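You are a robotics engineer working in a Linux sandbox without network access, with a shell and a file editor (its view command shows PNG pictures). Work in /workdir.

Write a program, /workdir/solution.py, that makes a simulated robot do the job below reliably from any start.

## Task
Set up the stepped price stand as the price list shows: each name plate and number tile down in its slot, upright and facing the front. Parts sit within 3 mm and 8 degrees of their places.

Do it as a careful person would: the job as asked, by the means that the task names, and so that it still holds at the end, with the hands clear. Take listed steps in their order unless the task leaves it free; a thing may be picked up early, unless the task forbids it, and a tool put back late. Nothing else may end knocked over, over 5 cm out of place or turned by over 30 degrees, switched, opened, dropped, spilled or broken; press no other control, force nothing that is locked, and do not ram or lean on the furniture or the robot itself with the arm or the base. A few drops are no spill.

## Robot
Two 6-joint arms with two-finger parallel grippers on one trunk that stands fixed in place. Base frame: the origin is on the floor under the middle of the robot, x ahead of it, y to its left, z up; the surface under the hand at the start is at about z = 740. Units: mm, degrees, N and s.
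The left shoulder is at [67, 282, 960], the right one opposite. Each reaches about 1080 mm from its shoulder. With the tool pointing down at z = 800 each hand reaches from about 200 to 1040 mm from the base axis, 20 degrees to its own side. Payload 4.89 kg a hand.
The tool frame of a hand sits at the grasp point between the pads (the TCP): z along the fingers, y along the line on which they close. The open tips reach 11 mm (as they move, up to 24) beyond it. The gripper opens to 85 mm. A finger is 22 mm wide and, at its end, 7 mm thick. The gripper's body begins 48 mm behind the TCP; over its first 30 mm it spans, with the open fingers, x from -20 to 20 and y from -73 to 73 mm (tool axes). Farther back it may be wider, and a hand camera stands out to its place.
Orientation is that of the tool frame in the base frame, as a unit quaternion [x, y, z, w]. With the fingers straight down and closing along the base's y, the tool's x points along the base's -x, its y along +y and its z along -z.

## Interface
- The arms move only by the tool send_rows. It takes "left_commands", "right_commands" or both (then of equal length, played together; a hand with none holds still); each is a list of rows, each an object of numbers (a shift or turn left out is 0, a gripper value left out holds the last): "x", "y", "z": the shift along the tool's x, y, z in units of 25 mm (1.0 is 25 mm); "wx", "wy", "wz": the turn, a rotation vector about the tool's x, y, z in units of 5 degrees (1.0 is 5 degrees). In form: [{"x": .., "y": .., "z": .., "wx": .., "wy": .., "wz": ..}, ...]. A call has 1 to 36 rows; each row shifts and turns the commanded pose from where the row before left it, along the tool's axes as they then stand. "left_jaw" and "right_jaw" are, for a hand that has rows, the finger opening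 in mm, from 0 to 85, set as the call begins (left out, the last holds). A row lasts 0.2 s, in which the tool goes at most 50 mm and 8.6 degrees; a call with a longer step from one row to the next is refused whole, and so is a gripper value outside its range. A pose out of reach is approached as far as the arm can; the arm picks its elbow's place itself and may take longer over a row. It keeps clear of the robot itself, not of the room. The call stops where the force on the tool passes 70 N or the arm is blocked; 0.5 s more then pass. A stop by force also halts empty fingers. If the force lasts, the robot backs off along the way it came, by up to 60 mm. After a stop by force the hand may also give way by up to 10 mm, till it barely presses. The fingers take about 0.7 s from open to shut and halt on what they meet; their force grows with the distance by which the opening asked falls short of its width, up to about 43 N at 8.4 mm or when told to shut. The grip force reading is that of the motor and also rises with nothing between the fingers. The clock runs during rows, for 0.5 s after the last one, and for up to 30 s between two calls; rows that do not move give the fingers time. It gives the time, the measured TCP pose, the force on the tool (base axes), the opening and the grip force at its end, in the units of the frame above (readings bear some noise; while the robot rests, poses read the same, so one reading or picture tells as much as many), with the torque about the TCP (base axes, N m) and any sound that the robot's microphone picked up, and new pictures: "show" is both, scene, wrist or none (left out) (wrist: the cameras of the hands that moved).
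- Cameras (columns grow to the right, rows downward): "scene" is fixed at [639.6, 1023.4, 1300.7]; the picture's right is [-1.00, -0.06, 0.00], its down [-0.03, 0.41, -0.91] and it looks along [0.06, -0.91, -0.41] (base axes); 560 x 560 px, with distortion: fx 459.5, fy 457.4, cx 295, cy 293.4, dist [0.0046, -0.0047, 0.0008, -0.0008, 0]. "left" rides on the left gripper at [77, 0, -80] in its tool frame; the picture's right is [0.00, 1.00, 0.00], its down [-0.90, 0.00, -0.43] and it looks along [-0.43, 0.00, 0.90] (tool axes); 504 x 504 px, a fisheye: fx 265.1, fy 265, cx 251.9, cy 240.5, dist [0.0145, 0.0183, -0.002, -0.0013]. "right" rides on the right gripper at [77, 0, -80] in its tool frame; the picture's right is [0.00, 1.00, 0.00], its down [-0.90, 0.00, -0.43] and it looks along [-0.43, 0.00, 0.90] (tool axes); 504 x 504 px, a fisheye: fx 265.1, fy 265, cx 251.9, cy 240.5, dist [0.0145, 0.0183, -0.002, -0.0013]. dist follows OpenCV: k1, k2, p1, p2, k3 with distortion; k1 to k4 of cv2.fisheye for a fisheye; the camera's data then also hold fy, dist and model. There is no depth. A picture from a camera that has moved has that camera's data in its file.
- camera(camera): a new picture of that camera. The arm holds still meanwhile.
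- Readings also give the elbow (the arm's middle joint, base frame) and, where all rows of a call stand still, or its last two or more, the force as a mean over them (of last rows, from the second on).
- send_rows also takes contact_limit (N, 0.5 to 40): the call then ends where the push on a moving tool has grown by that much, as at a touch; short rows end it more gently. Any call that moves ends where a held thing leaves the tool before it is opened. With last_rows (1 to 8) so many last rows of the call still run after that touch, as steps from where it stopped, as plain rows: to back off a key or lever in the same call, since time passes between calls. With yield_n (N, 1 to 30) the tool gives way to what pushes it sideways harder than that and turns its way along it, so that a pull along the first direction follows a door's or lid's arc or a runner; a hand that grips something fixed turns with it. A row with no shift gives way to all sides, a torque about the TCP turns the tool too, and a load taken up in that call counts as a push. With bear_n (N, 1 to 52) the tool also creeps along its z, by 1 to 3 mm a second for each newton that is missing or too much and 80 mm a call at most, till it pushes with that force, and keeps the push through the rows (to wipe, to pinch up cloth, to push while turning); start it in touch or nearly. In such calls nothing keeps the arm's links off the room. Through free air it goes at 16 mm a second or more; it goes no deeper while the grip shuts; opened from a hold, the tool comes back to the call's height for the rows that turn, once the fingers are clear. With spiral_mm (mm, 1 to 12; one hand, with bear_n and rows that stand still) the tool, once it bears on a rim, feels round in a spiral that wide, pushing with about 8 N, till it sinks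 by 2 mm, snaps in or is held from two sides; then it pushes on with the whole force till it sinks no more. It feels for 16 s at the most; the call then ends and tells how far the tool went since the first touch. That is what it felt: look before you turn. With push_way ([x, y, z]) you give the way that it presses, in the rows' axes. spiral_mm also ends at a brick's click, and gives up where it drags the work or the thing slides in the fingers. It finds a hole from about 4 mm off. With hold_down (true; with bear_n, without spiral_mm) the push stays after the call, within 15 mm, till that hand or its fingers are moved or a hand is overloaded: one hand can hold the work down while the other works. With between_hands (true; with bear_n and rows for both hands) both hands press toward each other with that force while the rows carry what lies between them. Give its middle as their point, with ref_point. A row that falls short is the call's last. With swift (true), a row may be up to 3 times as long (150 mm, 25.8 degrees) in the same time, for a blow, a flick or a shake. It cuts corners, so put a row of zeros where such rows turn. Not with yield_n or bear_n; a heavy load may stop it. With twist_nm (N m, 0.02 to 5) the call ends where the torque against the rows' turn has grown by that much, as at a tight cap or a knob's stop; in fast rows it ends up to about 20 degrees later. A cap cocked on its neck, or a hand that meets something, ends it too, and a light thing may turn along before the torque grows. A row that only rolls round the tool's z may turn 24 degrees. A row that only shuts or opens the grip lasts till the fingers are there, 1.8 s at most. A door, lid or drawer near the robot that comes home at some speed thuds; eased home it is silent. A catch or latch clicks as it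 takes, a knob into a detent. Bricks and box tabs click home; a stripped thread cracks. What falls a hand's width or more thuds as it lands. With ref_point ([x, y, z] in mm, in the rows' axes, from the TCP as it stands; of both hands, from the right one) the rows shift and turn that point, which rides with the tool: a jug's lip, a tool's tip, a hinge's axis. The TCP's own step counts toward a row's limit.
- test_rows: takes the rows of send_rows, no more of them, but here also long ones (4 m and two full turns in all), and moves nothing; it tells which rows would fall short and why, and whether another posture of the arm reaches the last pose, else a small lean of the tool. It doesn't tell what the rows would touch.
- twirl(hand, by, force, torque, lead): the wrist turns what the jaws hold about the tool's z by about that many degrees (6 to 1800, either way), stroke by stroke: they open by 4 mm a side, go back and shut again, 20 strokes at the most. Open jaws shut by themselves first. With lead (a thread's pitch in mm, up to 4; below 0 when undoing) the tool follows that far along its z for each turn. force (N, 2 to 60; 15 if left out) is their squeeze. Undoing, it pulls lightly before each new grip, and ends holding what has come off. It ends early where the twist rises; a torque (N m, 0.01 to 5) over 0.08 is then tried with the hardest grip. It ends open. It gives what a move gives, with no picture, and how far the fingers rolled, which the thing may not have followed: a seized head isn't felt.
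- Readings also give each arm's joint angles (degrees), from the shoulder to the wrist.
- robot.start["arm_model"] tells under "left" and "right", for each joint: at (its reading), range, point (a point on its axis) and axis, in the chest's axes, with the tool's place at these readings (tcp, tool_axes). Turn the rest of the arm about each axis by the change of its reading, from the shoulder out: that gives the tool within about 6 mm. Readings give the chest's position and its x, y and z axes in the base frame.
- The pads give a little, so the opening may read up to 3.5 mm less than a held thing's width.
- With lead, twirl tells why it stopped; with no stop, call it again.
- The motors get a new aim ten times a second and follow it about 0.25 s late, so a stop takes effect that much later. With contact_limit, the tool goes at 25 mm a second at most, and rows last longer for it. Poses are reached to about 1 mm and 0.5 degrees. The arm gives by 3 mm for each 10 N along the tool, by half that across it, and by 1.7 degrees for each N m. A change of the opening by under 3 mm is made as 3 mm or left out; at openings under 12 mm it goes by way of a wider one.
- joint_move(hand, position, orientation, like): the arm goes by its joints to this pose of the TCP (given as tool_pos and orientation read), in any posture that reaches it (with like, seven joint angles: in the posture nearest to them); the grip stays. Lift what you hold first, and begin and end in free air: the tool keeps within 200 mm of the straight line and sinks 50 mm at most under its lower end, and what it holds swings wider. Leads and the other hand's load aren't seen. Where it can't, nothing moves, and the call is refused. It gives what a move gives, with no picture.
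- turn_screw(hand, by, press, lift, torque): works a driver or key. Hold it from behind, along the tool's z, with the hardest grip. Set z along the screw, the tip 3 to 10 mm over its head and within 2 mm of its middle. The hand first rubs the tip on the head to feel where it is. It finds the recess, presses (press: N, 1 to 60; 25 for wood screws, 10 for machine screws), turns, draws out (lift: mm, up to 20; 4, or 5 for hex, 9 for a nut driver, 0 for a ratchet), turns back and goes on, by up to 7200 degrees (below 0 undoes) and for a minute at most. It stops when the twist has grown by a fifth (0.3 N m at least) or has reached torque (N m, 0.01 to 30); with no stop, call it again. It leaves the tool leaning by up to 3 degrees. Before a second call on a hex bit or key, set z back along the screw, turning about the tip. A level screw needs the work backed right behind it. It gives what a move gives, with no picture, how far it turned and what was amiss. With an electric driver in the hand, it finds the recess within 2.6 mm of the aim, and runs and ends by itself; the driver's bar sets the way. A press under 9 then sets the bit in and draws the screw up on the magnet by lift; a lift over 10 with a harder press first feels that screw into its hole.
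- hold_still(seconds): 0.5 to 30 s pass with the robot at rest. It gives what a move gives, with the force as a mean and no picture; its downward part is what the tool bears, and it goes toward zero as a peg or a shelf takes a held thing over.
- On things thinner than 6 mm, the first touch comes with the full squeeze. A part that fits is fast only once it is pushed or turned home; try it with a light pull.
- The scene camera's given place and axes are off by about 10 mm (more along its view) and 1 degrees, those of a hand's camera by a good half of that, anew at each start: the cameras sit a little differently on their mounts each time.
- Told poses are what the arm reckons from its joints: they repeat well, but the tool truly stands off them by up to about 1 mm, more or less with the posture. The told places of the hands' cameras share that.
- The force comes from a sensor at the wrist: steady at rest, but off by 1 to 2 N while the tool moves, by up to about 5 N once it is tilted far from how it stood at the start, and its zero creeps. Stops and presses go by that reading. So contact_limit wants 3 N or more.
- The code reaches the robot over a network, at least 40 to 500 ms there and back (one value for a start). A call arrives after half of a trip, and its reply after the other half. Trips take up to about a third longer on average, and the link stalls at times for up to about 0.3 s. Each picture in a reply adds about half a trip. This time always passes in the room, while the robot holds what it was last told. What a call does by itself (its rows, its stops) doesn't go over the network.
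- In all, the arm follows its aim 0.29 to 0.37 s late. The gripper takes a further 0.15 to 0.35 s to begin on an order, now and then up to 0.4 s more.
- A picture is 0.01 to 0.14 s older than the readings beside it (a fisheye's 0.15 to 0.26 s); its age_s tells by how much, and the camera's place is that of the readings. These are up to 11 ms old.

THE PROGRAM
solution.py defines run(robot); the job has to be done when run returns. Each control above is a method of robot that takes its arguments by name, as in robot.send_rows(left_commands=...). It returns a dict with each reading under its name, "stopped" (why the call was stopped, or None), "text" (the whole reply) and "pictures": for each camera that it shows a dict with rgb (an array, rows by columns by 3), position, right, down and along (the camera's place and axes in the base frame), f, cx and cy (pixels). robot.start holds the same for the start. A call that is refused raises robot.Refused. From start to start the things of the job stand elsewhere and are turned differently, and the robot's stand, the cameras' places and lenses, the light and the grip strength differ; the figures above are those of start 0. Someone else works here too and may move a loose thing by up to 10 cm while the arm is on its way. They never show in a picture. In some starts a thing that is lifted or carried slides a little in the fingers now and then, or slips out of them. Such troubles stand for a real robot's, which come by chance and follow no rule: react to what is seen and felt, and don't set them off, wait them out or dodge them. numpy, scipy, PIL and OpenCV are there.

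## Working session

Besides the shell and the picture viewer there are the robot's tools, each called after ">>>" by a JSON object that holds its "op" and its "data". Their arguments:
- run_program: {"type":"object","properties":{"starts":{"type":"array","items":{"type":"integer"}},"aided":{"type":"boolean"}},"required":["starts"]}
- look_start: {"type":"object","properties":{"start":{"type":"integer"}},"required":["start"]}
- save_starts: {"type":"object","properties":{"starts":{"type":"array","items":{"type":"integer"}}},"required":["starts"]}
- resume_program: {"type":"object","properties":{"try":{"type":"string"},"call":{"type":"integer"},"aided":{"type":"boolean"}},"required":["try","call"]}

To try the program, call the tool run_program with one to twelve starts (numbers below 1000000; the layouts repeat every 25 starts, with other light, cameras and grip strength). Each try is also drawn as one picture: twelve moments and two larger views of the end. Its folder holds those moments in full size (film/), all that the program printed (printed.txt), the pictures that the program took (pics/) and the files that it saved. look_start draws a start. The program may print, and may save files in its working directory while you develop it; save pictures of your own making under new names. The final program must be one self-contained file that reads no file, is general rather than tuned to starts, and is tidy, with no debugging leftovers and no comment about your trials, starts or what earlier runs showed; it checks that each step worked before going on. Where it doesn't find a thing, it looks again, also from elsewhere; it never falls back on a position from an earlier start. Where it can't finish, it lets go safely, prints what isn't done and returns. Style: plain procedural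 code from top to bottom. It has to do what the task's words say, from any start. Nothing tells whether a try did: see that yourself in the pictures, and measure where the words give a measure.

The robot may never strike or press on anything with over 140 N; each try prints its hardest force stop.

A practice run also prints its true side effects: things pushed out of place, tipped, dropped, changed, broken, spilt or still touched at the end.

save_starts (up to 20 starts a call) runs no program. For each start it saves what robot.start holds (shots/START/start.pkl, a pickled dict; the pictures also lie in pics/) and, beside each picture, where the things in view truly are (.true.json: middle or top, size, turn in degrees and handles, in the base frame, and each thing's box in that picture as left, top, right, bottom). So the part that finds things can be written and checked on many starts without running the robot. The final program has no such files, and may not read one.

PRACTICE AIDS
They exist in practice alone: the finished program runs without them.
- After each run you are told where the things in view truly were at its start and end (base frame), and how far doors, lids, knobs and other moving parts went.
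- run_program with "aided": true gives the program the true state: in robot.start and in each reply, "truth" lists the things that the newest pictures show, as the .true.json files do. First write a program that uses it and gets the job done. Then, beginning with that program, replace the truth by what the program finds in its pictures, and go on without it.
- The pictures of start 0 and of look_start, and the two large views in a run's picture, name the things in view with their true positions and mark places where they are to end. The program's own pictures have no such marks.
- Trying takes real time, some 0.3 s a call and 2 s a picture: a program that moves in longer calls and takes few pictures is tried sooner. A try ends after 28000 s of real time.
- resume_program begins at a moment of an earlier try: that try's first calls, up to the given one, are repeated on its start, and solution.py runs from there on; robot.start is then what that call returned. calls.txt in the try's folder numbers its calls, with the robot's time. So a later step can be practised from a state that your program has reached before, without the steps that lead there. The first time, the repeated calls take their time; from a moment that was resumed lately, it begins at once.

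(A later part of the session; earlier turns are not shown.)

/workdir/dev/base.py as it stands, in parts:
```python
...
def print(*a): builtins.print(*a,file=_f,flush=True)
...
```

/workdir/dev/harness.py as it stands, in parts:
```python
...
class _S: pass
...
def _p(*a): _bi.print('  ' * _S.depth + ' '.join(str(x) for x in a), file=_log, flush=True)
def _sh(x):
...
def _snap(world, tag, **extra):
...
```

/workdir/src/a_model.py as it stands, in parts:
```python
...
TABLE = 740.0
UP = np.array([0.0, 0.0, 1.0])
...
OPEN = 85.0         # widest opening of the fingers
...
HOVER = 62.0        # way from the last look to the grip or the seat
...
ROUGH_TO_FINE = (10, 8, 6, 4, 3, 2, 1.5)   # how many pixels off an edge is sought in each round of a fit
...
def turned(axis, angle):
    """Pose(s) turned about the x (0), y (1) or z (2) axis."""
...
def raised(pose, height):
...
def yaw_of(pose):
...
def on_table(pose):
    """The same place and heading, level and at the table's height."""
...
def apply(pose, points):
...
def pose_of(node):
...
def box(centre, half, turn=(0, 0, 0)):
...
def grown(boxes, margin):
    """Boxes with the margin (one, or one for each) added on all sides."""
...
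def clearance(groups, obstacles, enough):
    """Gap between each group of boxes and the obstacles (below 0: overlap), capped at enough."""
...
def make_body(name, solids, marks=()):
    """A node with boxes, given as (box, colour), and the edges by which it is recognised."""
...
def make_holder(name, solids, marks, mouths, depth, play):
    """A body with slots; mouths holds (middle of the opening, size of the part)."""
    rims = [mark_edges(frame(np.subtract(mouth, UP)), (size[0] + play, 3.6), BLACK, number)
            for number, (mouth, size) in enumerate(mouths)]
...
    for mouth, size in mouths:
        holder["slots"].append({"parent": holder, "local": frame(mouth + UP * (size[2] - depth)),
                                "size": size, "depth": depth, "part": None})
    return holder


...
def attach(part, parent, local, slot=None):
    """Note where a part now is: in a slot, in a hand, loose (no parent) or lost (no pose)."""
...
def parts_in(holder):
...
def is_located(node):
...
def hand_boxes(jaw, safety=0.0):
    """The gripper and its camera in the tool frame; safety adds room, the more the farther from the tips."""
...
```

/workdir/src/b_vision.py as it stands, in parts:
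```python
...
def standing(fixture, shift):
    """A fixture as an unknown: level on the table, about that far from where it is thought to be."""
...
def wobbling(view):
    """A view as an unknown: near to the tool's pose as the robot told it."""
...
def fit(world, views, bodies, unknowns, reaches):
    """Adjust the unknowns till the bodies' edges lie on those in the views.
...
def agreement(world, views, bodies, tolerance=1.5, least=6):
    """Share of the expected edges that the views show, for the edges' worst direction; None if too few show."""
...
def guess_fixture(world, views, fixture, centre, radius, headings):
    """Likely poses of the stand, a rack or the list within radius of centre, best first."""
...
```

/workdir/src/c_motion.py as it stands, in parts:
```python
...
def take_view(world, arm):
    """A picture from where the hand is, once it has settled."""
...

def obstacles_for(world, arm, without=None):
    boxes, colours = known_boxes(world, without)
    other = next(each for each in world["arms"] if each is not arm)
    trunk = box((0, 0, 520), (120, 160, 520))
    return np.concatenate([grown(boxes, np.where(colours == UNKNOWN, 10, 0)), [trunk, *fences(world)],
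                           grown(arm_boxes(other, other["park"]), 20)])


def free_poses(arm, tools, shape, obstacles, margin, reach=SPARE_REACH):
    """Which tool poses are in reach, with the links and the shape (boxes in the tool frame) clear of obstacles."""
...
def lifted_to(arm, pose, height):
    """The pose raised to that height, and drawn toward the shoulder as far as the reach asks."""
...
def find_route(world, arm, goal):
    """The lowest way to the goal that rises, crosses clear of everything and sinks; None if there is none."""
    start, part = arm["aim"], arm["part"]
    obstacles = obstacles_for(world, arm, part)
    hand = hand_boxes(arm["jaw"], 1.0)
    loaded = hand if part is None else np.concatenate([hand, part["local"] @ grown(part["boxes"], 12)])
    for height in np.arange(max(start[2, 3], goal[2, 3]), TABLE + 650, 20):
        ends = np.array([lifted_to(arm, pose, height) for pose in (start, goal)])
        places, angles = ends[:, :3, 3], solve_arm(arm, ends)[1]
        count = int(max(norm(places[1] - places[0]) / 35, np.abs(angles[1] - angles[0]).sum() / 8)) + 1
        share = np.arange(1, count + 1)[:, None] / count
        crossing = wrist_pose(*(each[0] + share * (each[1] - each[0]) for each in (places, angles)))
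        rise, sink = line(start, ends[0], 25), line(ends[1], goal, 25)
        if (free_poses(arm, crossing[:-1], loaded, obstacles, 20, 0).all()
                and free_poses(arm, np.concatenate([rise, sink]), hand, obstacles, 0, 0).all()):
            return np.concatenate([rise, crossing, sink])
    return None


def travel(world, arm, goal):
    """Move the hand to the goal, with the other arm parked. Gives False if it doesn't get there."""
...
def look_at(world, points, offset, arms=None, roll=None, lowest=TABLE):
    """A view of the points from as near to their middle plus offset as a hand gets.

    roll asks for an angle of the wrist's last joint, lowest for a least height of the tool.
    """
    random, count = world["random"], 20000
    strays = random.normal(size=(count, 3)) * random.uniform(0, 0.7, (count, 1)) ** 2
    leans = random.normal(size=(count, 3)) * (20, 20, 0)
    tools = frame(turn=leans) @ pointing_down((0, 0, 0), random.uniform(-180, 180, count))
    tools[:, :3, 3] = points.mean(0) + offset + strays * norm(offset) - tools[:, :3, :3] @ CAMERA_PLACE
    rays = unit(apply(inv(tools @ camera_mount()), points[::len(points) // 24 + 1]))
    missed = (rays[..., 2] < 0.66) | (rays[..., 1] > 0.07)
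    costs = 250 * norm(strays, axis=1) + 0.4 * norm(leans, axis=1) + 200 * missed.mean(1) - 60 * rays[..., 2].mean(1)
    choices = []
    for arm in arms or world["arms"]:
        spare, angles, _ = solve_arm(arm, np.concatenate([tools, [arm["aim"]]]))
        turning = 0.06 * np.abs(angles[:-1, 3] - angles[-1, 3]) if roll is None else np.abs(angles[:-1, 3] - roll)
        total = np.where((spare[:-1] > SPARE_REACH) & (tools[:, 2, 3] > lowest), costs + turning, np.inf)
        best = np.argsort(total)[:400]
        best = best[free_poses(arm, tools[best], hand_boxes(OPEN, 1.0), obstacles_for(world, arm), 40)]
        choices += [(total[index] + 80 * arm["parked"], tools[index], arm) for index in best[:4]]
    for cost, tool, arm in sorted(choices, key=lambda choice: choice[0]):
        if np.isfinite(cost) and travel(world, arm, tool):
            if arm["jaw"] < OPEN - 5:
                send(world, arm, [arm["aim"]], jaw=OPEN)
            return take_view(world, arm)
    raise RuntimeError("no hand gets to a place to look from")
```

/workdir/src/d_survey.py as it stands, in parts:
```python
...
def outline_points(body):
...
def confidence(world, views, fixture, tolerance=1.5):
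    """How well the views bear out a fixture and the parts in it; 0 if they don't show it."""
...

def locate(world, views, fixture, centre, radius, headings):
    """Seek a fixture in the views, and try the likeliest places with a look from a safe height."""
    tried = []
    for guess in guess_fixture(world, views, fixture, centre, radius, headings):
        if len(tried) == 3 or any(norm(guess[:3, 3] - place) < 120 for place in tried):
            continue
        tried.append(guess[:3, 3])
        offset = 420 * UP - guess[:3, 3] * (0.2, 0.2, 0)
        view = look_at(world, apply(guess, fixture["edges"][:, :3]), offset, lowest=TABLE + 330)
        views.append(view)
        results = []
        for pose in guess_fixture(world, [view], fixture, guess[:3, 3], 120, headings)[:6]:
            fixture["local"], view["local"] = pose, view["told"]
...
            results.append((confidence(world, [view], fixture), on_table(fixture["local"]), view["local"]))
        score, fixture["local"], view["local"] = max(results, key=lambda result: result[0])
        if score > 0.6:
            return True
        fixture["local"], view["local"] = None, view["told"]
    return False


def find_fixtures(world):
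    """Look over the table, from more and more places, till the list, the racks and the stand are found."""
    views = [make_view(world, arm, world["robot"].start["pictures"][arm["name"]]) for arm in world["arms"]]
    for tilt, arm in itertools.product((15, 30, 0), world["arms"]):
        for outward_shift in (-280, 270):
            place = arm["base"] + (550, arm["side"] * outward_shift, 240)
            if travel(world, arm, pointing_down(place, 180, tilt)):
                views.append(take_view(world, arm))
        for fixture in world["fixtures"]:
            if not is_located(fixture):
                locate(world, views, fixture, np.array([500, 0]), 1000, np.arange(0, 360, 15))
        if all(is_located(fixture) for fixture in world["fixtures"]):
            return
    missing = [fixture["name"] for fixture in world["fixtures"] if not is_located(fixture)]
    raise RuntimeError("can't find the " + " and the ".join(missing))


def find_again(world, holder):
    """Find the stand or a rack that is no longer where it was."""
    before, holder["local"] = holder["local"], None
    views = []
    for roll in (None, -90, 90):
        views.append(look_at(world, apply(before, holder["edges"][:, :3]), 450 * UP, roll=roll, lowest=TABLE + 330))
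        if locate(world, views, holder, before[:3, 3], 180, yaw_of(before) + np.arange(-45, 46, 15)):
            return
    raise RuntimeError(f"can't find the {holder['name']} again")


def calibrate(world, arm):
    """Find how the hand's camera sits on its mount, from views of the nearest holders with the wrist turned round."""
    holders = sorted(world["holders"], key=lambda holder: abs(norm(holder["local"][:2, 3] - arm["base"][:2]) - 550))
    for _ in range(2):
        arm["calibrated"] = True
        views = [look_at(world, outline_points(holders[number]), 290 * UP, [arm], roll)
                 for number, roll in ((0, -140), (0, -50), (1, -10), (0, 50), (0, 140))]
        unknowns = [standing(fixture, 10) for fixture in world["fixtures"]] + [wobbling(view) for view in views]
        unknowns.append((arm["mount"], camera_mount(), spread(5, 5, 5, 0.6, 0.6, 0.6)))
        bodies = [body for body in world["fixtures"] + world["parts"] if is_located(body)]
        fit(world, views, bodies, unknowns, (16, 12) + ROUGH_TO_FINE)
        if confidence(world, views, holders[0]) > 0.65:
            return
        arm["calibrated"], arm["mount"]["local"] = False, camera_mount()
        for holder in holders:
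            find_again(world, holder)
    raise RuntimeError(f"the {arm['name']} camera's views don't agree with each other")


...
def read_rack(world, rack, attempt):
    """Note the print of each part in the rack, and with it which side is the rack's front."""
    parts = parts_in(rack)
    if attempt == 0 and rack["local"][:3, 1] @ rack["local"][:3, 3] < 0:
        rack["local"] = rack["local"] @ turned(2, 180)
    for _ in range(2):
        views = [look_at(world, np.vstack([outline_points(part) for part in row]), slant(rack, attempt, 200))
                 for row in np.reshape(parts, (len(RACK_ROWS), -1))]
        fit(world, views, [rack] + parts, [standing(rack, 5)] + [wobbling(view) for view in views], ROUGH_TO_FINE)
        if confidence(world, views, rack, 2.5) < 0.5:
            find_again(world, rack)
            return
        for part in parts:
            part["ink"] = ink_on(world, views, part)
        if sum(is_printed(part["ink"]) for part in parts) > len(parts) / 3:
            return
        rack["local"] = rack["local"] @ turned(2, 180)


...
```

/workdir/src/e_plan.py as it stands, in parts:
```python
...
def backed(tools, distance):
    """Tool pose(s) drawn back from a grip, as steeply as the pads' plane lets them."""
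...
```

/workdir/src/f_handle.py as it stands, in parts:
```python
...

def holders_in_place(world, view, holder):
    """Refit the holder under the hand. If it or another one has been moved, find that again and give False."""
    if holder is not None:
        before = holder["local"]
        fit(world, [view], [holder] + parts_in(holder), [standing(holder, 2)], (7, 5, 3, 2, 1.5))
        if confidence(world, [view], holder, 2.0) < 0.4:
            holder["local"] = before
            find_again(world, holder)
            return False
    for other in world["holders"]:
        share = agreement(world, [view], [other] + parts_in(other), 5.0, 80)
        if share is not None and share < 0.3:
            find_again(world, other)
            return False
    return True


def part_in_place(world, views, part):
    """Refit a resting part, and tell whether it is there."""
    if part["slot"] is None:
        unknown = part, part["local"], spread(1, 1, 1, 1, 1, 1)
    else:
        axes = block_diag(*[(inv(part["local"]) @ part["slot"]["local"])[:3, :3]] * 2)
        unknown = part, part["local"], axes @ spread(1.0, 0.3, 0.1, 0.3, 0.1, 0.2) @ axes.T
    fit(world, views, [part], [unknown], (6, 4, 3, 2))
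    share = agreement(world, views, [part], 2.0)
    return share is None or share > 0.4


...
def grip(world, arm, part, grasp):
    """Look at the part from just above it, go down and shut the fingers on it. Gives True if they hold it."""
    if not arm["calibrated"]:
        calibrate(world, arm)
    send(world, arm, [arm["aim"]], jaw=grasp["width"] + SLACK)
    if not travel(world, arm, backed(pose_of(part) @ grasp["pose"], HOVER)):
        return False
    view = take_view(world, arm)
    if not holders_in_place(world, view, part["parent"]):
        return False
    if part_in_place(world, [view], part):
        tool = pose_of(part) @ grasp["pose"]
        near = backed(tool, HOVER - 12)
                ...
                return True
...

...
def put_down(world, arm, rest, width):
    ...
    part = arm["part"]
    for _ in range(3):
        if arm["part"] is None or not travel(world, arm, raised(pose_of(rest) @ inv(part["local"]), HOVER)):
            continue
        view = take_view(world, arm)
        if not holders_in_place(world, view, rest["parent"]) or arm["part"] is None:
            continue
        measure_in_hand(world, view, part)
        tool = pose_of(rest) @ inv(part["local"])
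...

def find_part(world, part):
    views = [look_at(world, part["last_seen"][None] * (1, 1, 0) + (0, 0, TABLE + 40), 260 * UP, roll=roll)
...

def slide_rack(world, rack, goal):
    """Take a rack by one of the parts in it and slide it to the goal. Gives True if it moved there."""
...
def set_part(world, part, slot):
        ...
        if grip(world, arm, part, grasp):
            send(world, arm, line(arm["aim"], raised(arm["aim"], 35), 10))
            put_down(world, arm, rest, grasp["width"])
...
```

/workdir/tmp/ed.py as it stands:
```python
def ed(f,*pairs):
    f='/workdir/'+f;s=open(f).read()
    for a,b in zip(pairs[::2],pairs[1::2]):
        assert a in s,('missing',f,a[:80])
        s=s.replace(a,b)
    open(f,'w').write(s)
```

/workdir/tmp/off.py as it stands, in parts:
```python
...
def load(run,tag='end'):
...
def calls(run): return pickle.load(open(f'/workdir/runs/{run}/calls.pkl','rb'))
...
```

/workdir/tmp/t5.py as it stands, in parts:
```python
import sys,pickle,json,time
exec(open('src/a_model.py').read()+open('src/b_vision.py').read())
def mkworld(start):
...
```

```bash
cd /workdir; sed -n '/read_jobs =/,$p' runs/011_start9/log.txt | grep -v '^ *File\|^ *[~^]' | cut -c1-210 | head -30; python3 - <<'E'
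import pickle
C=pickle.load(open('runs/011_start9/calls.pkl','rb'));last=None
for n,(f,k,r) in enumerate(C):
    for t in r.get('truth') or []:
        if t['name'].startswith('stepped'):
            if last and t['centre']!=last[2]: print(last,(n,r['time'],t['centre'],r['left_tool_pos']))
            last=(n,r['time'],t['centre'],r['left_tool_pos'])
for n in range(42,len(C)): print(n,C[n][2]['time'],len(C[n][1].get('left_commands',[])),C[n][2]['left_tool_pos'],C[n][2]['left_force'],C[n][2]['left_gripper_width'])
E
sed -n '/read_jobs =/,$p' runs/011_start18/log.txt | cut -c1-190 | head -26
```

```text
< read_jobs = list19 READ_OK t=123 cpu=5.3
> set_part  COXINHA#17 rest(stand [-84. -77.  38.   0.   0.   0.]) 
  < plan_move  COXINHA#17 rest(stand [-84. -77.  38.   0.   0.   0.])  = [left,grasp(6.0 [  48.    0.   24. -178.   -0.   23.]),rest(stand [-84. -77.  38.   0.   0.   0.])]  t=123 cpu=0.3
    < confidence  [view43] plate rack 2.00  = 1.00  t=136 cpu=0.0
    < part_in_place  [view43] COXINHA#17  = True 1.00  t=136 cpu=0.0
  < grip  left COXINHA#17 grasp(6.0 [  48.    0.   24. -178.   -0.   23.])  = True jaw 5.9 lean 15 t=141 cpu=0.1
    < confidence  [view48] stand 2.00  = 0.01  t=148 cpu=0.0
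    > find_again  stand 
      < look_at  arr(787, 3) [  0.   0. 450.] roll=None lowest=1070.00 = view51 left stray [  1.  -6. -12.] lean 11 t=158 cpu=0.1
      > locate  [view51] stand [868.44  51.26 740.4 ] 180 arr(7,) 
        < look_at  arr(787, 3) [-182.67   -5.74  420.  ] lowest=1070.00 = view53 left stray [  4.  -4. -11.] lean 7 t=163 cpu=0.2
        < confidence  [view53] stand  = 0.13  t=163 cpu=0.0
        < confidence  [view53] stand  = 0.06  t=163 cpu=0.0
        < confidence  [view53] stand  = 0.12  t=163 cpu=0.0
        < confidence  [view53] stand  = 0.15  t=163 cpu=0.0
        < confidence  [view53] stand  = 0.12  t=163 cpu=0.0
        < confidence  [view53] stand  = 0.15  t=163 cpu=0.0
        < look_at  arr(787, 3) [-145.61  -31.86  420.  ] lowest=1070.00 = view55 left stray [  1.   3. -13.] lean 4 t=170 cpu=0.1
        < confidence  [view55] stand  = 0.11  t=170 cpu=0.0
        < confidence  [view55] stand  = 0.04  t=170 cpu=0.0
        < confidence  [view55] stand  = 0.08  t=170 cpu=0.0
        < confidence  [view55] stand  = 0.04  t=170 cpu=0.0
        < confidence  [view55] stand  = 0.08  t=170 cpu=0.0
        < confidence  [view55] stand  = 0.07  t=170 cpu=0.0
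        < look_at  arr(787, 3) [-181.55  -38.19  420.  ] lowest=1070.00 = view57 left stray [  4.   6. -12.] lean 7 t=174 cpu=0.1
        < confidence  [view57] stand  = 0.45  t=174 cpu=0.0
        < confidence  [view57] stand  = 0.14  t=174 cpu=0.0
        < confidence  [view57] stand  = 0.14  t=174 cpu=0.0
        < confidence  [view57] stand  = 0.12  t=174 cpu=0.0
        < confidence  [view57] stand  = 0.10  t=174 cpu=0.0
(30, 99.8, [868.0, 53.0, 809.0], [1032.4, 305.8, 876.7]) (31, 105.8, [916.0, 32.0, 809.0], [432.4, -49.6, 868.3])
42 135.2 27 [1008.1, 358.7, 858.3] [0.3, 0.4, 1.6] 16.5
43 136.4 2 [1008.1, 358.7, 857.8] [0.1, 1.0, 0.8] 16.5
44 139.9 13 [1009.0, 358.8, 795.9] [0.6, 0.9, 1.2] 16.5
45 141.3 1 [1008.9, 359.0, 796.0] [-0.1, 1.2, 1.0] 5.9
46 142.8 4 [1008.6, 358.7, 830.6] [0.5, 0.5, -0.2] 5.9
47 146.8 16 [943.9, 91.1, 865.2] [0.0, 0.2, -0.6] 5.9
48 148.0 2 [943.8, 91.2, 864.7] [0.2, 0.2, -0.4] 5.9
49 155.2 31 [795.6, 36.3, 1170.0] [0.6, -0.5, 0.4] 5.9
50 157.2 1 [795.8, 36.6, 1169.8] [0.3, -0.3, 0.9] 85.3
51 158.3 2 [795.9, 36.6, 1169.8] [0.1, -0.2, 0.6] 85.3
52 161.9 12 [689.6, -26.7, 1144.4] [0.4, 0.0, 0.8] 85.3
53 163.1 2 [689.7, -26.7, 1144.3] [0.2, 0.4, 0.4] 85.3
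54 169.1 23 [636.9, 181.6, 1150.1] [0.1, -0.8, 0.3] 85.3
55 170.2 2 [637.0, 181.4, 1149.9] [0.2, -1.0, 0.5] 85.3
56 173.0 7 [797.0, 194.8, 1157.8] [1.0, 0.6, 0.7] 85.3
57 174.2 2 [796.6, 194.7, 1158.3] [0.6, 0.1, 0.6] 85.3
58 180.1 22 [850.1, -3.8, 1179.5] [0.6, 0.4, 0.2] 85.3
59 181.2 2 [850.0, -3.7, 1179.4] [0.7, 0.7, 0.1] 85.3
60 188.7 28 [768.7, 97.9, 1149.5] [0.4, 0.6, 0.6] 85.3
61 189.9 2 [769.0, 97.7, 1149.7] [0.3, 0.4, 1.1] 85.3
62 192.5 6 [683.4, 79.3, 1154.6] [0.1, -0.1, 1.2] 85.3
63 193.7 2 [683.7, 79.4, 1154.5] [-0.1, 0.1, 1.3] 85.3
< read_jobs = list19 READ_OK t=126 cpu=5.5
> set_part  COXINHA#17 rest(stand [-84. -77.  38.   0.   0.   0.]) 
  < plan_move  COXINHA#17 rest(stand [-84. -77.  38.   0.   0.   0.])  = [left,grasp(6.0 [ -0.   0.  18. 180.   0.   0.]),rest(stand [-84. -77.  38.   0.   0.   0.])]  t=126 cpu=0.6
    < confidence  [view45] plate rack 2.00  = 1.00  t=142 cpu=0.0
    < part_in_place  [view45] COXINHA#17  = True 1.00  t=142 cpu=0.0
  < grip  left COXINHA#17 grasp(6.0 [ -0.   0.  18. 180.   0.   0.])  = True jaw 5.9 lean 0 t=147 cpu=0.1
    < confidence  [view50] stand 2.00  = 0.75  t=153 cpu=0.0
    INHAND view50 1.00 [ 0.3 -0.1  0.1  0.1 -0.4 -0.2] 
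    < part_in_place  [view54] COXINHA#17  = True 1.00  t=161 cpu=0.0
  < put_down  left rest(stand [-84. -77.  38.   0.   0.   0.]) 6.00  = True  t=161 cpu=0.2
< set_part = True  t=161 cpu=0.9
> set_part  X-SALADA#18 rest(stand [-84. -32.  70.   0.   0.   0.]) 
  < plan_move  X-SALADA#18 rest(stand [-84. -32.  70.   0.   0.   0.])  = [left,grasp(6.0 [ -0.   0.  18. 180.   0.   0.]),rest(stand [-84. -32.  70.   0.   0.   0.])]  t=161 cpu=0.6
    < confidence  [view57] plate rack 2.00  = 0.95  t=167 cpu=0.0
    < part_in_place  [view57] X-SALADA#18  = True 1.00 TRUE-est [0.  0.2 0.2] tilt 0/0.1 t=167 cpu=0.0
  < grip  left X-SALADA#18 grasp(6.0 [ -0.   0.  18. 180.   0.   0.])  = True jaw 5.9 lean 0 t=171 cpu=0.1
    < confidence  [view62] stand 2.00  = 0.87  t=177 cpu=0.0
    INHAND view62 1.00 [ 0.1 -0.1  0.6  0.2 -0.4 -0.2] TRUE-est [-0.6  0.6  0.2] tilt 0/0.5
    ! call 63  stopped in row 16 (left hand): the force on the tool changed by as muc  [649.9, 574.0, 841.7] [0.1, -0.7, -0.1] 5.9
    ! call 64 SPIRAL stopped in row 3 (left hand): it sank and bears again, or is held from  [649.0, 574.0, 827.7] [0.2, -0.7, 1.2] 5.9
    < part_in_place  [view67] X-SALADA#18  = True 1.00 TRUE-est [-0.4 -0.3  0.2] tilt 0/0.2 t=188 cpu=0.0
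  < put_down  left rest(stand [-84. -32.  70.   0.   0.   0.]) 6.00  = True  t=188 cpu=0.2
< set_part = True TRUE-est [-0.4 -0.3  0.2] tilt 0/0.2 t=188 cpu=0.8
> set_part  MARMITEX#19 rest(stand [-84.  13. 102.   0.   0.   0.]) 
  < plan_move  MARMITEX#19 rest(stand [-84.  13. 102.   0.   0.   0.])  = [left,grasp(6.0 [ -0.   0.  18. 180.   0.   0.]),rest(stand [-84.  13. 102.   0.   0.   0.])]  t=188 cpu=0.5
    < confidence  [view70] plate rack 2.00  = 1.00  t=193 cpu=0.0
```

View /workdir/runs/011_start18/film.png

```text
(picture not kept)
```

```bash
cd /workdir; cat > tmp/sm.py <<'E'
import sys,re,glob
for d in sorted(sum([glob.glob('/workdir/runs/'+a) for a in sys.argv[1:]],[])):
    s=open(d+'/log.txt').read();a,_,b=s.partition('read_jobs =')
    like=re.findall(r'LIKE min (\S+) margin (\S+)',a)
    conf={k:min([float(x) for x in re.findall(r'\] '+k+r' 2.00  = (\S+)',b)],default=-1) for k in ('stand','tile rack','plate rack')}
    pip=[float(x) for x in re.findall(r'part_in_place.* = \w+ ([\d.]+)',b)]
    ih=re.findall(r'INHAND view(\d+) (\S+) \[(.*?)\](?: TRUE-est \[(.*?)\] tilt (\S+))?',b);odd=[]
    for n,sc,tw,tr,ti in ih:
        tw=[float(x) for x in tw.split()];tr=[float(x) for x in tr.split()] or [0]
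        if float(sc)<.6 or max(map(abs,tw))>2.2 or max(map(abs,tr))>1.8: odd.append(f'{n}:{sc} x{tw[0]} z{tw[2]} r{tw[4]} err{tr} {ti}')
    print(d.split('/')[-1],b[:16].split()[1:2],like,'conf',list(conf.values()),'part',min(pip,default=-1),'set',len(re.findall('set_part = True',b)),'/',len(re.findall('> set_part',b)),'spiral',b.count('SPIRAL'),'again',a.count('> find_again'),b.count('> find_again'),'lost',b.count('> find_part'),'EXC'*('Traceback' in s),re.findall(r't=(\d+)',s)[-1],' '.join(re.findall('FINAL.*',s)))
    if odd: print('    ','; '.join(odd))
E
python3 tmp/sm.py 011_start18; sed -n '/read_jobs =/,$p' runs/011_start18/log.txt | grep -E '2.00  = 0.[0-6]|= False|find_|! call' | cut -c1-110 | head -40
```

```text
011_start18 ['READ_OK'] [('0.89', '0.11')] conf [0.47, 0.51, 0.9] part 1.0 set 19 / 19 spiral 4 again 0 0 lost 0  713 
    ! call 63  stopped in row 16 (left hand): the force on the tool changed by as muc  [649.9, 574.0, 841.7] [
    ! call 64 SPIRAL stopped in row 3 (left hand): it sank and bears again, or is held from  [649.0, 574.0, 82
    ! call 76  stopped in row 16 (left hand): the force on the tool changed by as muc  [661.7, 530.1, 872.1] [
    ! call 77 SPIRAL stopped in row 3 (left hand): it sank and bears again, or is held from  [661.1, 530.1, 85
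    ! call 113  stopped in row 16 (left hand): the force on the tool changed by as muc  [469.8, 572.0, 809.9] 
    ! call 114 SPIRAL stopped in row 3 (left hand): it sank and bears again, or is held from  [470.5, 570.6, 7
    < confidence  [view120] tile rack 2.00  = 0.51  t=318 cpu=0.0
    < confidence  [view133] tile rack 2.00  = 0.63  t=352 cpu=0.0
    ! call 151  stopped in row 15 (left hand): the force on the tool changed by as muc  [527.7, 541.3, 842.2] 
    ! call 152 SPIRAL stopped in row 3 (left hand): it sank and bears again, or is held from  [527.8, 540.0, 8
    < confidence  [view223] stand 2.00  = 0.67  t=587 cpu=0.0
    ! call 224  stopped in row 17 (left hand): the force on the tool changed by as muc  [458.2, 475.4, 860.1] 
    < confidence  [view259] stand 2.00  = 0.65  t=676 cpu=0.0
    < confidence  [view271] stand 2.00  = 0.47  t=706 cpu=0.0
```

```bash
cd /workdir; python3 - <<'E'
exec(open('tmp/ed.py').read())
ed('src/c_motion.py',
'''def obstacles_for(''','''def leeway(world):
    """The room that the stand could take up if someone shifted it, as a list of boxes."""
    stand = world["stand"]
    return [stand["local"] @ box((0, 0, 0), (252, 190, 145))] if is_located(stand) else []


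def obstacles_for(''',
'''    loaded = hand if part is None else np.concatenate([hand, part["local"] @ grown(part["boxes"], 12)])
''','''    load = np.zeros((0, 4, 4)) if part is None else part["local"] @ part["boxes"]
''',
'''        if (free_poses(arm, crossing[:-1], loaded, obstacles, 20, 0).all()
                and free_poses(arm, np.concatenate([rise, sink]), hand, obstacles, 0, 0).all()):
''','''        if (free_poses(arm, crossing[:-1], np.r_[hand, grown(load, 12)], [*obstacles, *leeway(world)], 20, 0).all()
                and free_poses(arm, rise, hand, obstacles, 0, 0).all()
                and free_poses(arm, sink, np.r_[hand, grown(load, 2)], obstacles, 0, 0).all()):
''',
'''    for arm in arms or world["arms"]:
''','''    for arm in arms or [arm for arm in world["arms"] if arm["part"] is not None] or world["arms"]:
''',
'''            if arm["jaw"] < OPEN - 5:''','''            if arm["part"] is None and arm["jaw"] < OPEN - 5:''')
s=open('src/d_survey.py').read()
i=s.index('def locate(');j=s.index('def find_fixtures(')
s=s[:i]+'''def recognise(world, view, fixture, centre, radius, headings):
    """Fit a fixture to a close view that shows it within radius of centre. Gives False if it isn't there."""
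    results = []
    for pose in guess_fixture(world, [view], fixture, centre, radius, headings)[:8]:
        fixture["local"], view["local"] = pose, view["told"]
        fit(world, [view], [fixture] + parts_in(fixture), [standing(fixture, 30), wobbling(view)], ROUGH_TO_FINE)
        results.append((confidence(world, [view], fixture), on_table(fixture["local"]), view["local"]))
    score, fixture["local"], view["local"] = max(results, key=lambda result: result[0], default=(0, None, None))
    if score < 0.6:
        fixture["local"], view["local"] = None, view["told"]
    return is_located(fixture)


def locate(world, views, fixture):
    """Seek a fixture in the views, and try the likeliest places with a look from a safe height."""
    headings, tried = np.arange(0, 360, 15), []
    for guess in guess_fixture(world, views, fixture, np.array([500, 0]), 1000, headings):
        place = guess[:3, 3]
        if len(tried) < 3 and all(norm(place - other) > 120 for other in tried):
            tried.append(place)
            offset = 420 * UP - place * (0.2, 0.2, 0)
            views.append(look_at(world, apply(guess, fixture["edges"][:, :3]), offset, lowest=TABLE + 330))
            if recognise(world, views[-1], fixture, place, 120, headings):
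                return


'''+s[j:]
i=s.index('def find_again(');j=s.index('def calibrate(')
s=s[:i]+'''def find_again(world, fixture):
    """Find a fixture that may have been moved, looking from higher and higher up. Gives how far it has moved."""
    before, fixture["local"] = fixture["local"], None
    points = apply(before, fixture["edges"][:, :3])
    for height, roll in ((330, None), (420, -90), (420, 90), (500, 0)):
        offset = height * UP - before[:3, 3] * (0.12, 0.12, 0)
        view = look_at(world, points, offset, roll=roll, lowest=max(TABLE + 250, points[:, 2].max() + 110))
        if recognise(world, view, fixture, before[:3, 3], height / 2, yaw_of(before) + np.arange(-45, 46, 15)):
            return norm(outline_points(fixture) - points, axis=1).max()
    fixture["local"] = before
    raise RuntimeError(f"can't find the {fixture['name']} again")


def holders_in_place(world, view, nearest=None):
    """Refit the holder nearest to the hand, and check the others. If one was moved, find it and give False."""
    for holder in reversed(world["holders"]):
        before = holder["local"]
        if holder is nearest:
            fit(world, [view], [holder] + parts_in(holder), [standing(holder, 2)], (7, 5, 3, 2, 1.5))
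        tolerance, least, needed = (2.0, 10, 0.6) if holder is nearest else (4.0, 120, 0.4)
        share = agreement(world, [view], [holder] + parts_in(holder), tolerance, least)
        if share is not None and share < (0.15 if holder["just_found"] else needed):
            holder["local"] = before
            holder["just_found"] = find_again(world, holder) < 4
            return False
    return True


'''+s[j:]
s=s.replace("locate(world, views, fixture, np.array([500, 0]), 1000, np.arange(0, 360, 15))","locate(world, views, fixture)")
s=s.replace("if confidence(world, views, rack, 2.5) < 0.5:","if (agreement(world, views, parts, 2.5) or 0) < 0.5:")
open('src/d_survey.py','w').write(s)
ed('src/a_model.py','''    holder = make_body(name, solids, marks + rims)''','''    holder = dict(make_body(name, solids, marks + rims), just_found=False)''')
s=open('src/f_handle.py').read()
i=s.index('def holders_in_place(');j=s.index('def part_in_place(')
s=s[:i]+'''def approach(world, arm, goal, holder):
    """Go to a pose over the holder, with a look before sinking near the stand. Gives the view from there, or None."""
    stops = [goal]
    if goal[2, 3] < TABLE + 210 and clearance((goal @ hand_boxes(arm["jaw"]))[None], leeway(world), 20) < 20:
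        stops.insert(0, lifted_to(arm, goal, TABLE + 230))
    for stop in stops:
        if not travel(world, arm, stop):
            return None
        view = take_view(world, arm)
        if not holders_in_place(world, view, holder):
            return None
    for each in world["holders"]:
        each["just_found"] = False
    return view


'''+s[j:]
i=s.index('def find_part(');j=s.index('def slide_rack(')
s=s[:i]+s[j:]
open('src/f_handle.py','w').write(s)
ed('src/f_handle.py','''    if not travel(world, arm, backed(pose_of(part) @ grasp["pose"], HOVER)):
        return False
    view = take_view(world, arm)
    if not holders_in_place(world, view, part["parent"]):
        return False
''','''    view = approach(world, arm, backed(pose_of(part) @ grasp["pose"], HOVER), part["parent"])
    if view is None:
        return False
''','''    for _ in range(3):
        if arm["part"] is None or not travel(world, arm, raised(pose_of(rest) @ inv(part["local"]), HOVER)):
            continue
        view = take_view(world, arm)
        if not holders_in_place(world, view, rest["parent"]) or arm["part"] is None:
            continue
''','''    for _ in range(6):
        if arm["part"] is None:
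            break
        view = approach(world, arm, raised(pose_of(rest) @ inv(part["local"]), HOVER), rest["parent"])
        if view is None or arm["part"] is None:
            continue
''','raised(arm["aim"], 35), 10))','raised(arm["aim"], HOVER), 12))')
E
cat > src/e_lost.py <<'E'
# ---------------------------------------------------------------- finding a lost part

def seek_part(world, views, part, radius):
    for slot in [slot for holder in world["holders"] for slot in holder["slots"] if slot["part"] is None]:
        if slot["size"] == part["size"]:
            attach(part, slot["parent"], slot["local"], slot)
            if (agreement(world, views, [part], 2.5) or 0) > 0.7:
                return True
    attach(part, None, None)
    return False


def look_around(world, place, height, lean, bearings):
    """Views of a place from several sides."""
    points = place + np.array([(x, y, 0) for x in (-0.3, 0.3) for y in (-0.3, 0.3)]) * height
    return [look_at(world, points, turned(2, bearing)[:3, :3] @ (lean, 0, height)) for bearing in bearings]


def find_part(world, part):
    views = look_around(world, part["last_seen"] * (1, 1, 0) + (0, 0, TABLE + 20), 290, 120, (45, 135, 225, 315))
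    return seek_part(world, views, part, 200)


E
cat >> dev/more.py <<'E'
_sp = seek_part
def seek_part(world, views, part, *a):
    _snap(world, 'lost%d' % len(_S.calls), views=views, part=part, truth=getattr(_S, 'truth', None)); return _sp(world, views, part, *a)
_hip = holders_in_place
def holders_in_place(world, view, nearest=None):
    r = _hip(world, view, nearest)
    _p('HOLD', _sh(view), r, *['[%s] %s %s  = %s' % (int(view['local'][2, 3]), h['name'], '2.00' if h is nearest else 'far', _sh(agreement(world, [view], [h] + parts_in(h), *((2.0, 10) if h is nearest else (4.0, 120))))) for h in world['holders']])
    return r
E
sed -i "s/for k in ('stand','tile rack','plate rack')}/for k in ('stand','tile rack','plate rack')};conf['far']=min([float(x) for x in re.findall(r'far  = ([\\\\d.]+)',b)],default=-1)/" tmp/sm.py
./build.sh
```

```text
1453 solution.py
```

>>> {"op": "run_program", "data": {"starts": [9,3,23,51,7,26], "aided": true}}

```text
start 9: the program ran to its end; ended at 831 s after 329 calls; force stops 0; side effects: none; picture: runs/012_start9/film.png
truly, at the start (base frame, mm): stepped price stand middle [868.0, 53.0, 809.0], turned 143.0 degrees; kilo name plate middle [884.0, 369.0, 772.0], turned -138.0 degrees; number six tile middle [665.0, -129.0, 772.0], turned -137.0 degrees; number four tile middle [526.0, -136.0, 772.0], turned -137.0 degrees; number nine tile middle [548.0, -238.0, 772.0], turned -137.0 degrees; number zero tile middle [542.0, 3.0, 772.0], turned -137.0 degrees; takeaway name plate middle [1104.0, 324.0, 772.0], turned -138.0 degrees; number one tile middle [426.0, -106.0, 772.0], turned -137.0 degrees; number nine tile middle [509.0, -274.0, 772.0], turned -137.0 degrees; number five tile middle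 [487.0, -172.0, 772.0], turned -137.0 degrees; number zero tile middle [504.0, -33.0, 772.0], turned -137.0 degrees; burger name plate middle [944.0, 302.0, 772.0], turned -138.0 degrees; number one tile middle [387.0, -142.0, 772.0], turned -137.0 degrees; number three tile middle [565.0, -99.0, 772.0], turned -137.0 degrees; number eight tile middle [587.0, -201.0, 772.0], turned -137.0 degrees; number zero tile middle [465.0, -70.0, 772.0], turned -137.0 degrees
truly, at the end (base frame, mm): stepped price stand middle [802.0, 73.0, 809.0], turned 143.0 degrees; kilo name plate middle [835.0, -24.0, 874.0], turned 144.0 degrees; number six tile middle [763.0, 30.0, 874.0], turned 143.0 degrees; number four tile middle [734.0, 52.0, 874.0], turned 143.0 degrees; number nine tile middle [696.0, 81.0, 874.0], turned 143.0 degrees; number zero tile middle [694.0, 138.0, 842.0], turned 143.0 degrees; number one tile middle [817.0, 103.0, 810.0], turned 143.0 degrees; number nine tile middle [761.0, 88.0, 842.0], turned 143.0 degrees; number five tile middle [723.0, 117.0, 842.0], turned 143.0 degrees; number zero tile middle [721.0, 175.0, 810.0], turned 143.0 degrees; burger name plate middle [889.0, 48.0, 810.0], turned 143.0 degrees; number one tile middle [790.0, 66.0, 842.0], turned 143.0 degrees; number three tile middle [788.0, 124.0, 810.0], turned 143.0 degrees; number eight tile middle [749.0, 153.0, 810.0], turned 143.0 degrees; number zero tile middle [666.0, 102.0, 874.0], turned 144.0 degrees; croquette name plate middle [916.0, 84.0, 778.0], turned 143.0 degrees

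start 3: the program ran to its end; ended at 951 s after 398 calls; force stops 0; side effects: none; picture: runs/012_start3/film.png
truly, at the start (base frame, mm): stepped price stand middle [800.0, -29.0, 809.0], turned -131.0 degrees; kilo name plate middle [862.0, 279.0, 772.0], turned -124.0 degrees; number six tile middle [658.0, -178.0, 772.0], turned -130.0 degrees; number four tile middle [521.0, -202.0, 772.0], turned -130.0 degrees; number nine tile middle [556.0, -300.0, 772.0], turned -130.0 degrees; number zero tile middle [520.0, -62.0, 772.0], turned -130.0 degrees; takeaway name plate middle [1086.0, 288.0, 772.0], turned -124.0 degrees; number one tile middle [418.0, -184.0, 772.0], turned -130.0 degrees; number nine tile middle [522.0, -341.0, 772.0], turned -130.0 degrees; number five tile middle [487.0, -242.0, 772.0], turned -130.0 degrees; number zero tile middle [486.0, -103.0, 772.0], turned -130.0 degrees; burger name plate middle [936.0, 229.0, 772.0], turned -124.0 degrees; number one tile middle [384.0, -225.0, 772.0], turned -130.0 degrees; number three tile middle [555.0, -161.0, 772.0], turned -130.0 degrees; number eight tile middle [590.0, -259.0, 772.0], turned -130.0 degrees; number zero tile middle [452.0, -144.0, 772.0], turned -130.0 degrees
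truly, at the end (base frame, mm): stepped price stand middle [800.0, -29.0, 809.0], turned -131.0 degrees; kilo name plate middle [898.0, -3.0, 874.0], turned -131.0 degrees; number six tile middle [840.0, -71.0, 874.0], turned -131.0 degrees; number four tile middle [539.0, -213.0, 761.0], turned -121.0 degrees; number nine tile middle [785.0, -135.0, 874.0], turned -131.0 degrees; number zero tile middle [762.0, -162.0, 874.0], turned -131.0 degrees; takeaway name plate middle [865.0, 27.0, 842.0], turned -131.0 degrees; number one tile middle [806.0, -41.0, 842.0], turned -130.0 degrees; number nine tile middle [782.0, -69.0, 842.0], turned -131.0 degrees; number five tile middle [660.0, -73.0, 778.0], turned -131.0 degrees; number zero tile middle [693.0, -103.0, 810.0], turned -131.0 degrees; burger name plate middle [831.0, 56.0, 810.0], turned -131.0 degrees; number one tile middle [772.0, -12.0, 810.0], turned -131.0 degrees; number three tile middle [748.0, -40.0, 810.0], turned -131.0 degrees; number eight tile middle [717.0, -76.0, 810.0], turned -131.0 degrees; number zero tile middle [727.0, -132.0, 842.0], turned -131.0 degrees

start 23: the program ran to its end; ended at 957 s after 351 calls; force stops 0; side effects: none; picture: runs/012_start23/film.png
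truly, at the start (base frame, mm): stepped price stand middle [477.0, 565.0, 809.0], turned -170.0 degrees; kilo name plate middle [321.0, 793.0, 772.0], turned -91.0 degrees; number six tile middle [546.0, 330.0, 772.0], turned -89.0 degrees; number four tile middle [457.0, 222.0, 772.0], turned -89.0 degrees; number nine tile middle [548.0, 171.0, 772.0], turned -89.0 degrees; number zero tile middle [366.0, 327.0, 772.0], turned -89.0 degrees; takeaway name plate middle [503.0, 925.0, 772.0], turned -91.0 degrees; number one tile middle [368.0, 168.0, 772.0], turned -89.0 degrees; number nine tile middle [549.0, 118.0, 772.0], turned -89.0 degrees; number five tile middle [458.0, 169.0, 772.0], turned -89.0 degrees; number zero tile middle [367.0, 274.0, 772.0], turned -89.0 degrees; burger name plate middle [411.0, 792.0, 772.0], turned -91.0 degrees; number one tile middle [369.0, 115.0, 772.0], turned -89.0 degrees; number three tile middle [457.0, 275.0, 772.0], turned -89.0 degrees; number eight tile middle [547.0, 224.0, 772.0], turned -89.0 degrees; number zero tile middle [367.0, 221.0, 772.0], turned -89.0 degrees
truly, at the end (base frame, mm): stepped price stand middle [477.0, 565.0, 809.0], turned -170.0 degrees; kilo name plate middle [570.0, 523.0, 874.0], turned -170.0 degrees; number six tile middle [482.0, 507.0, 874.0], turned -170.0 degrees; number four tile middle [447.0, 500.0, 874.0], turned -170.0 degrees; number zero tile middle [348.0, 573.0, 810.0], turned -170.0 degrees; number one tile middle [466.0, 596.0, 810.0], turned -170.0 degrees; number nine tile middle [399.0, 491.0, 874.0], turned -170.0 degrees; number five tile middle [392.0, 537.0, 842.0], turned -170.0 degrees; number zero tile middle [356.0, 529.0, 842.0], turned -170.0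 degrees; burger name plate middle [555.0, 611.0, 810.0], turned -170.0 degrees; number three tile middle [431.0, 589.0, 810.0], turned -170.0 degrees; number eight tile middle [384.0, 581.0, 810.0], turned -170.0 degrees; number zero tile middle [364.0, 486.0, 874.0], turned -170.0 degrees; croquette name plate middle [547.0, 656.0, 778.0], turned -170.0 degrees; number seven tile middle [422.0, 634.0, 778.0], turned -170.0 degrees; number two tile middle [375.0, 625.0, 778.0], turned -170.0 degrees

start 51: the program ran to its end; ended at 812 s after 342 calls; force stops 0; side effects: none; picture: runs/012_start51/film.png
truly, at the start (base frame, mm): stepped price stand middle [572.0, 506.0, 809.0], turned -82.0 degrees; kilo name plate middle [402.0, 758.0, 772.0], turned -87.0 degrees; number six tile middle [590.0, 293.0, 772.0], turned -87.0 degrees; number four tile middle [505.0, 183.0, 772.0], turned -87.0 degrees; number nine tile middle [598.0, 134.0, 772.0], turned -87.0 degrees; number zero tile middle [411.0, 285.0, 772.0], turned -87.0 degrees; takeaway name plate middle [574.0, 903.0, 772.0], turned -87.0 degrees; number one tile middle [418.0, 126.0, 772.0], turned -87.0 degrees; number nine tile middle [600.0, 81.0, 772.0], turned -87.0 degrees; number five tile middle [508.0, 130.0, 772.0], turned -87.0 degrees; number zero tile middle [413.0, 232.0, 772.0], turned -87.0 degrees; burger name plate middle [492.0, 764.0, 772.0], turned -87.0 degrees; number one tile middle [420.0, 73.0, 772.0], turned -87.0 degrees; number three tile middle [503.0, 236.0, 772.0], turned -87.0 degrees; number eight tile middle [595.0, 187.0, 772.0], turned -87.0 degrees; number zero tile middle [415.0, 179.0, 772.0], turned -87.0 degrees
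truly, at the end (base frame, mm): stepped price stand middle [572.0, 506.0, 809.0], turned -82.0 degrees; kilo name plate middle [618.0, 598.0, 874.0], turned -82.0 degrees; number six tile middle [630.0, 509.0, 874.0], turned -82.0 degrees; number four tile middle [635.0, 473.0, 874.0], turned -82.0 degrees; number nine tile middle [642.0, 426.0, 874.0], turned -82.0 degrees; number zero tile middle [602.0, 384.0, 842.0], turned -82.0 degrees; takeaway name plate middle [573.0, 593.0, 842.0], turned -82.0 degrees; number one tile middle [541.0, 496.0, 810.0], turned -82.0 degrees; number nine tile middle [590.0, 468.0, 842.0], turned -82.0 degrees; number five tile middle [597.0, 420.0, 842.0], turned -82.0 degrees; number zero tile middle [646.0, 390.0, 874.0], turned -82.0 degrees; burger name plate middle [528.0, 586.0, 810.0], turned -82.0 degrees; number one tile middle [585.0, 503.0, 842.0], turned -81.0 degrees; number three tile middle [546.0, 461.0, 810.0], turned -82.0 degrees; number eight tile middle [553.0, 413.0, 810.0], turned -82.0 degrees; number zero tile middle [558.0, 378.0, 810.0], turned -82.0 degrees

start 7: the program ran to its end; ended at 998 s after 385 calls; force stops 0; side effects: none; picture: runs/012_start7/film.png
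truly, at the start (base frame, mm): stepped price stand middle [811.0, 12.0, 809.0], turned -30.0 degrees; kilo name plate middle [851.0, 275.0, 772.0], turned -130.0 degrees; number six tile middle [655.0, -184.0, 772.0], turned -137.0 degrees; number four tile middle [516.0, -190.0, 772.0], turned -137.0 degrees; number nine tile middle [538.0, -292.0, 772.0], turned -137.0 degrees; number zero tile middle [532.0, -52.0, 772.0], turned -137.0 degrees; takeaway name plate middle [1075.0, 262.0, 772.0], turned -130.0 degrees; number one tile middle [416.0, -160.0, 772.0], turned -137.0 degrees; number nine tile middle [499.0, -328.0, 772.0], turned -137.0 degrees; number five tile middle [477.0, -226.0, 772.0], turned -137.0 degrees; number zero tile middle [493.0, -88.0, 772.0], turned -137.0 degrees; burger name plate middle [920.0, 217.0, 772.0], turned -130.0 degrees; number one tile middle [377.0, -196.0, 772.0], turned -137.0 degrees; number three tile middle [555.0, -154.0, 772.0], turned -137.0 degrees; number eight tile middle [577.0, -256.0, 772.0], turned -137.0 degrees; number zero tile middle [455.0, -124.0, 772.0], turned -137.0 degrees
truly, at the end (base frame, mm): stepped price stand middle [811.0, 12.0, 809.0], turned -30.0 degrees; kilo name plate middle [766.0, 105.0, 874.0], turned -30.0 degrees; number six tile middle [843.0, 60.0, 874.0], turned -30.0 degrees; number four tile middle [876.0, 42.0, 874.0], turned -30.0 degrees; number nine tile middle [852.0, 3.0, 842.0], turned -30.0 degrees; number zero tile middle [926.0, -38.0, 842.0], turned -30.0 degrees; takeaway name plate middle [743.0, 67.0, 842.0], turned -30.0 degrees; number one tile middle [799.0, -18.0, 810.0], turned -30.0 degrees; number nine tile middle [917.0, 18.0, 874.0],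 turned -30.0 degrees; number five tile middle [894.0, -21.0, 842.0], turned -30.0 degrees; number zero tile middle [903.0, -78.0, 810.0], turned -30.0 degrees; burger name plate middle [721.0, 28.0, 810.0], turned -30.0 degrees; number one tile middle [822.0, 21.0, 842.0], turned -30.0 degrees; number three tile middle [830.0, -36.0, 810.0], turned -30.0 degrees; number eight tile middle [871.0, -60.0, 810.0], turned -30.0 degrees; number zero tile middle [948.0, 0.0, 874.0], turned -30.0 degrees

start 26: the program ran to its end; ended at 735 s after 313 calls; force stops 0; side effects: none; picture: runs/012_start26/film.png
truly, at the start (base frame, mm): stepped price stand middle [572.0, 506.0, 809.0], turned -82.0 degrees; kilo name plate middle [402.0, 758.0, 772.0], turned -87.0 degrees; number six tile middle [590.0, 293.0, 772.0], turned -87.0 degrees; number four tile middle [505.0, 183.0, 772.0], turned -87.0 degrees; number nine tile middle [598.0, 134.0, 772.0], turned -87.0 degrees; number zero tile middle [411.0, 285.0, 772.0], turned -87.0 degrees; takeaway name plate middle [574.0, 903.0, 772.0], turned -87.0 degrees; number one tile middle [418.0, 126.0, 772.0], turned -87.0 degrees; number nine tile middle [600.0, 81.0, 772.0], turned -87.0 degrees; number five tile middle [508.0, 130.0, 772.0], turned -87.0 degrees; number zero tile middle [413.0, 232.0, 772.0], turned -87.0 degrees; burger name plate middle [492.0, 764.0, 772.0], turned -87.0 degrees; number one tile middle [420.0, 73.0, 772.0], turned -87.0 degrees; number three tile middle [503.0, 236.0, 772.0], turned -87.0 degrees; number eight tile middle [595.0, 187.0, 772.0], turned -87.0 degrees; number zero tile middle [415.0, 179.0, 772.0], turned -87.0 degrees
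truly, at the end (base frame, mm): stepped price stand middle [572.0, 506.0, 809.0], turned -82.0 degrees; kilo name plate middle [617.0, 598.0, 874.0], turned -82.0 degrees; number six tile middle [630.0, 509.0, 874.0], turned -82.0 degrees; number four tile middle [635.0, 473.0, 874.0], turned -82.0 degrees; number nine tile middle [642.0, 425.0, 874.0], turned -82.0 degrees; number zero tile middle [646.0, 390.0, 874.0], turned -82.0 degrees; takeaway name plate middle [573.0, 592.0, 842.0], turned -82.0 degrees; number one tile middle [585.0, 503.0, 842.0], turned -82.0 degrees; number nine tile middle [590.0, 467.0, 842.0], turned -82.0 degrees; number five tile middle [513.0, 371.0, 778.0], turned -82.0 degrees; number zero tile middle [557.0, 378.0, 810.0], turned -82.0 degrees; burger name plate middle [528.0, 586.0, 810.0], turned -82.0 degrees; number one tile middle [540.0, 496.0, 810.0], turned -82.0 degrees; number three tile middle [546.0, 460.0, 810.0], turned -82.0 degrees; number eight tile middle [553.0, 414.0, 810.0], turned -82.0 degrees; number zero tile middle [602.0, 383.0, 842.0], turned -82.0 degrees
```

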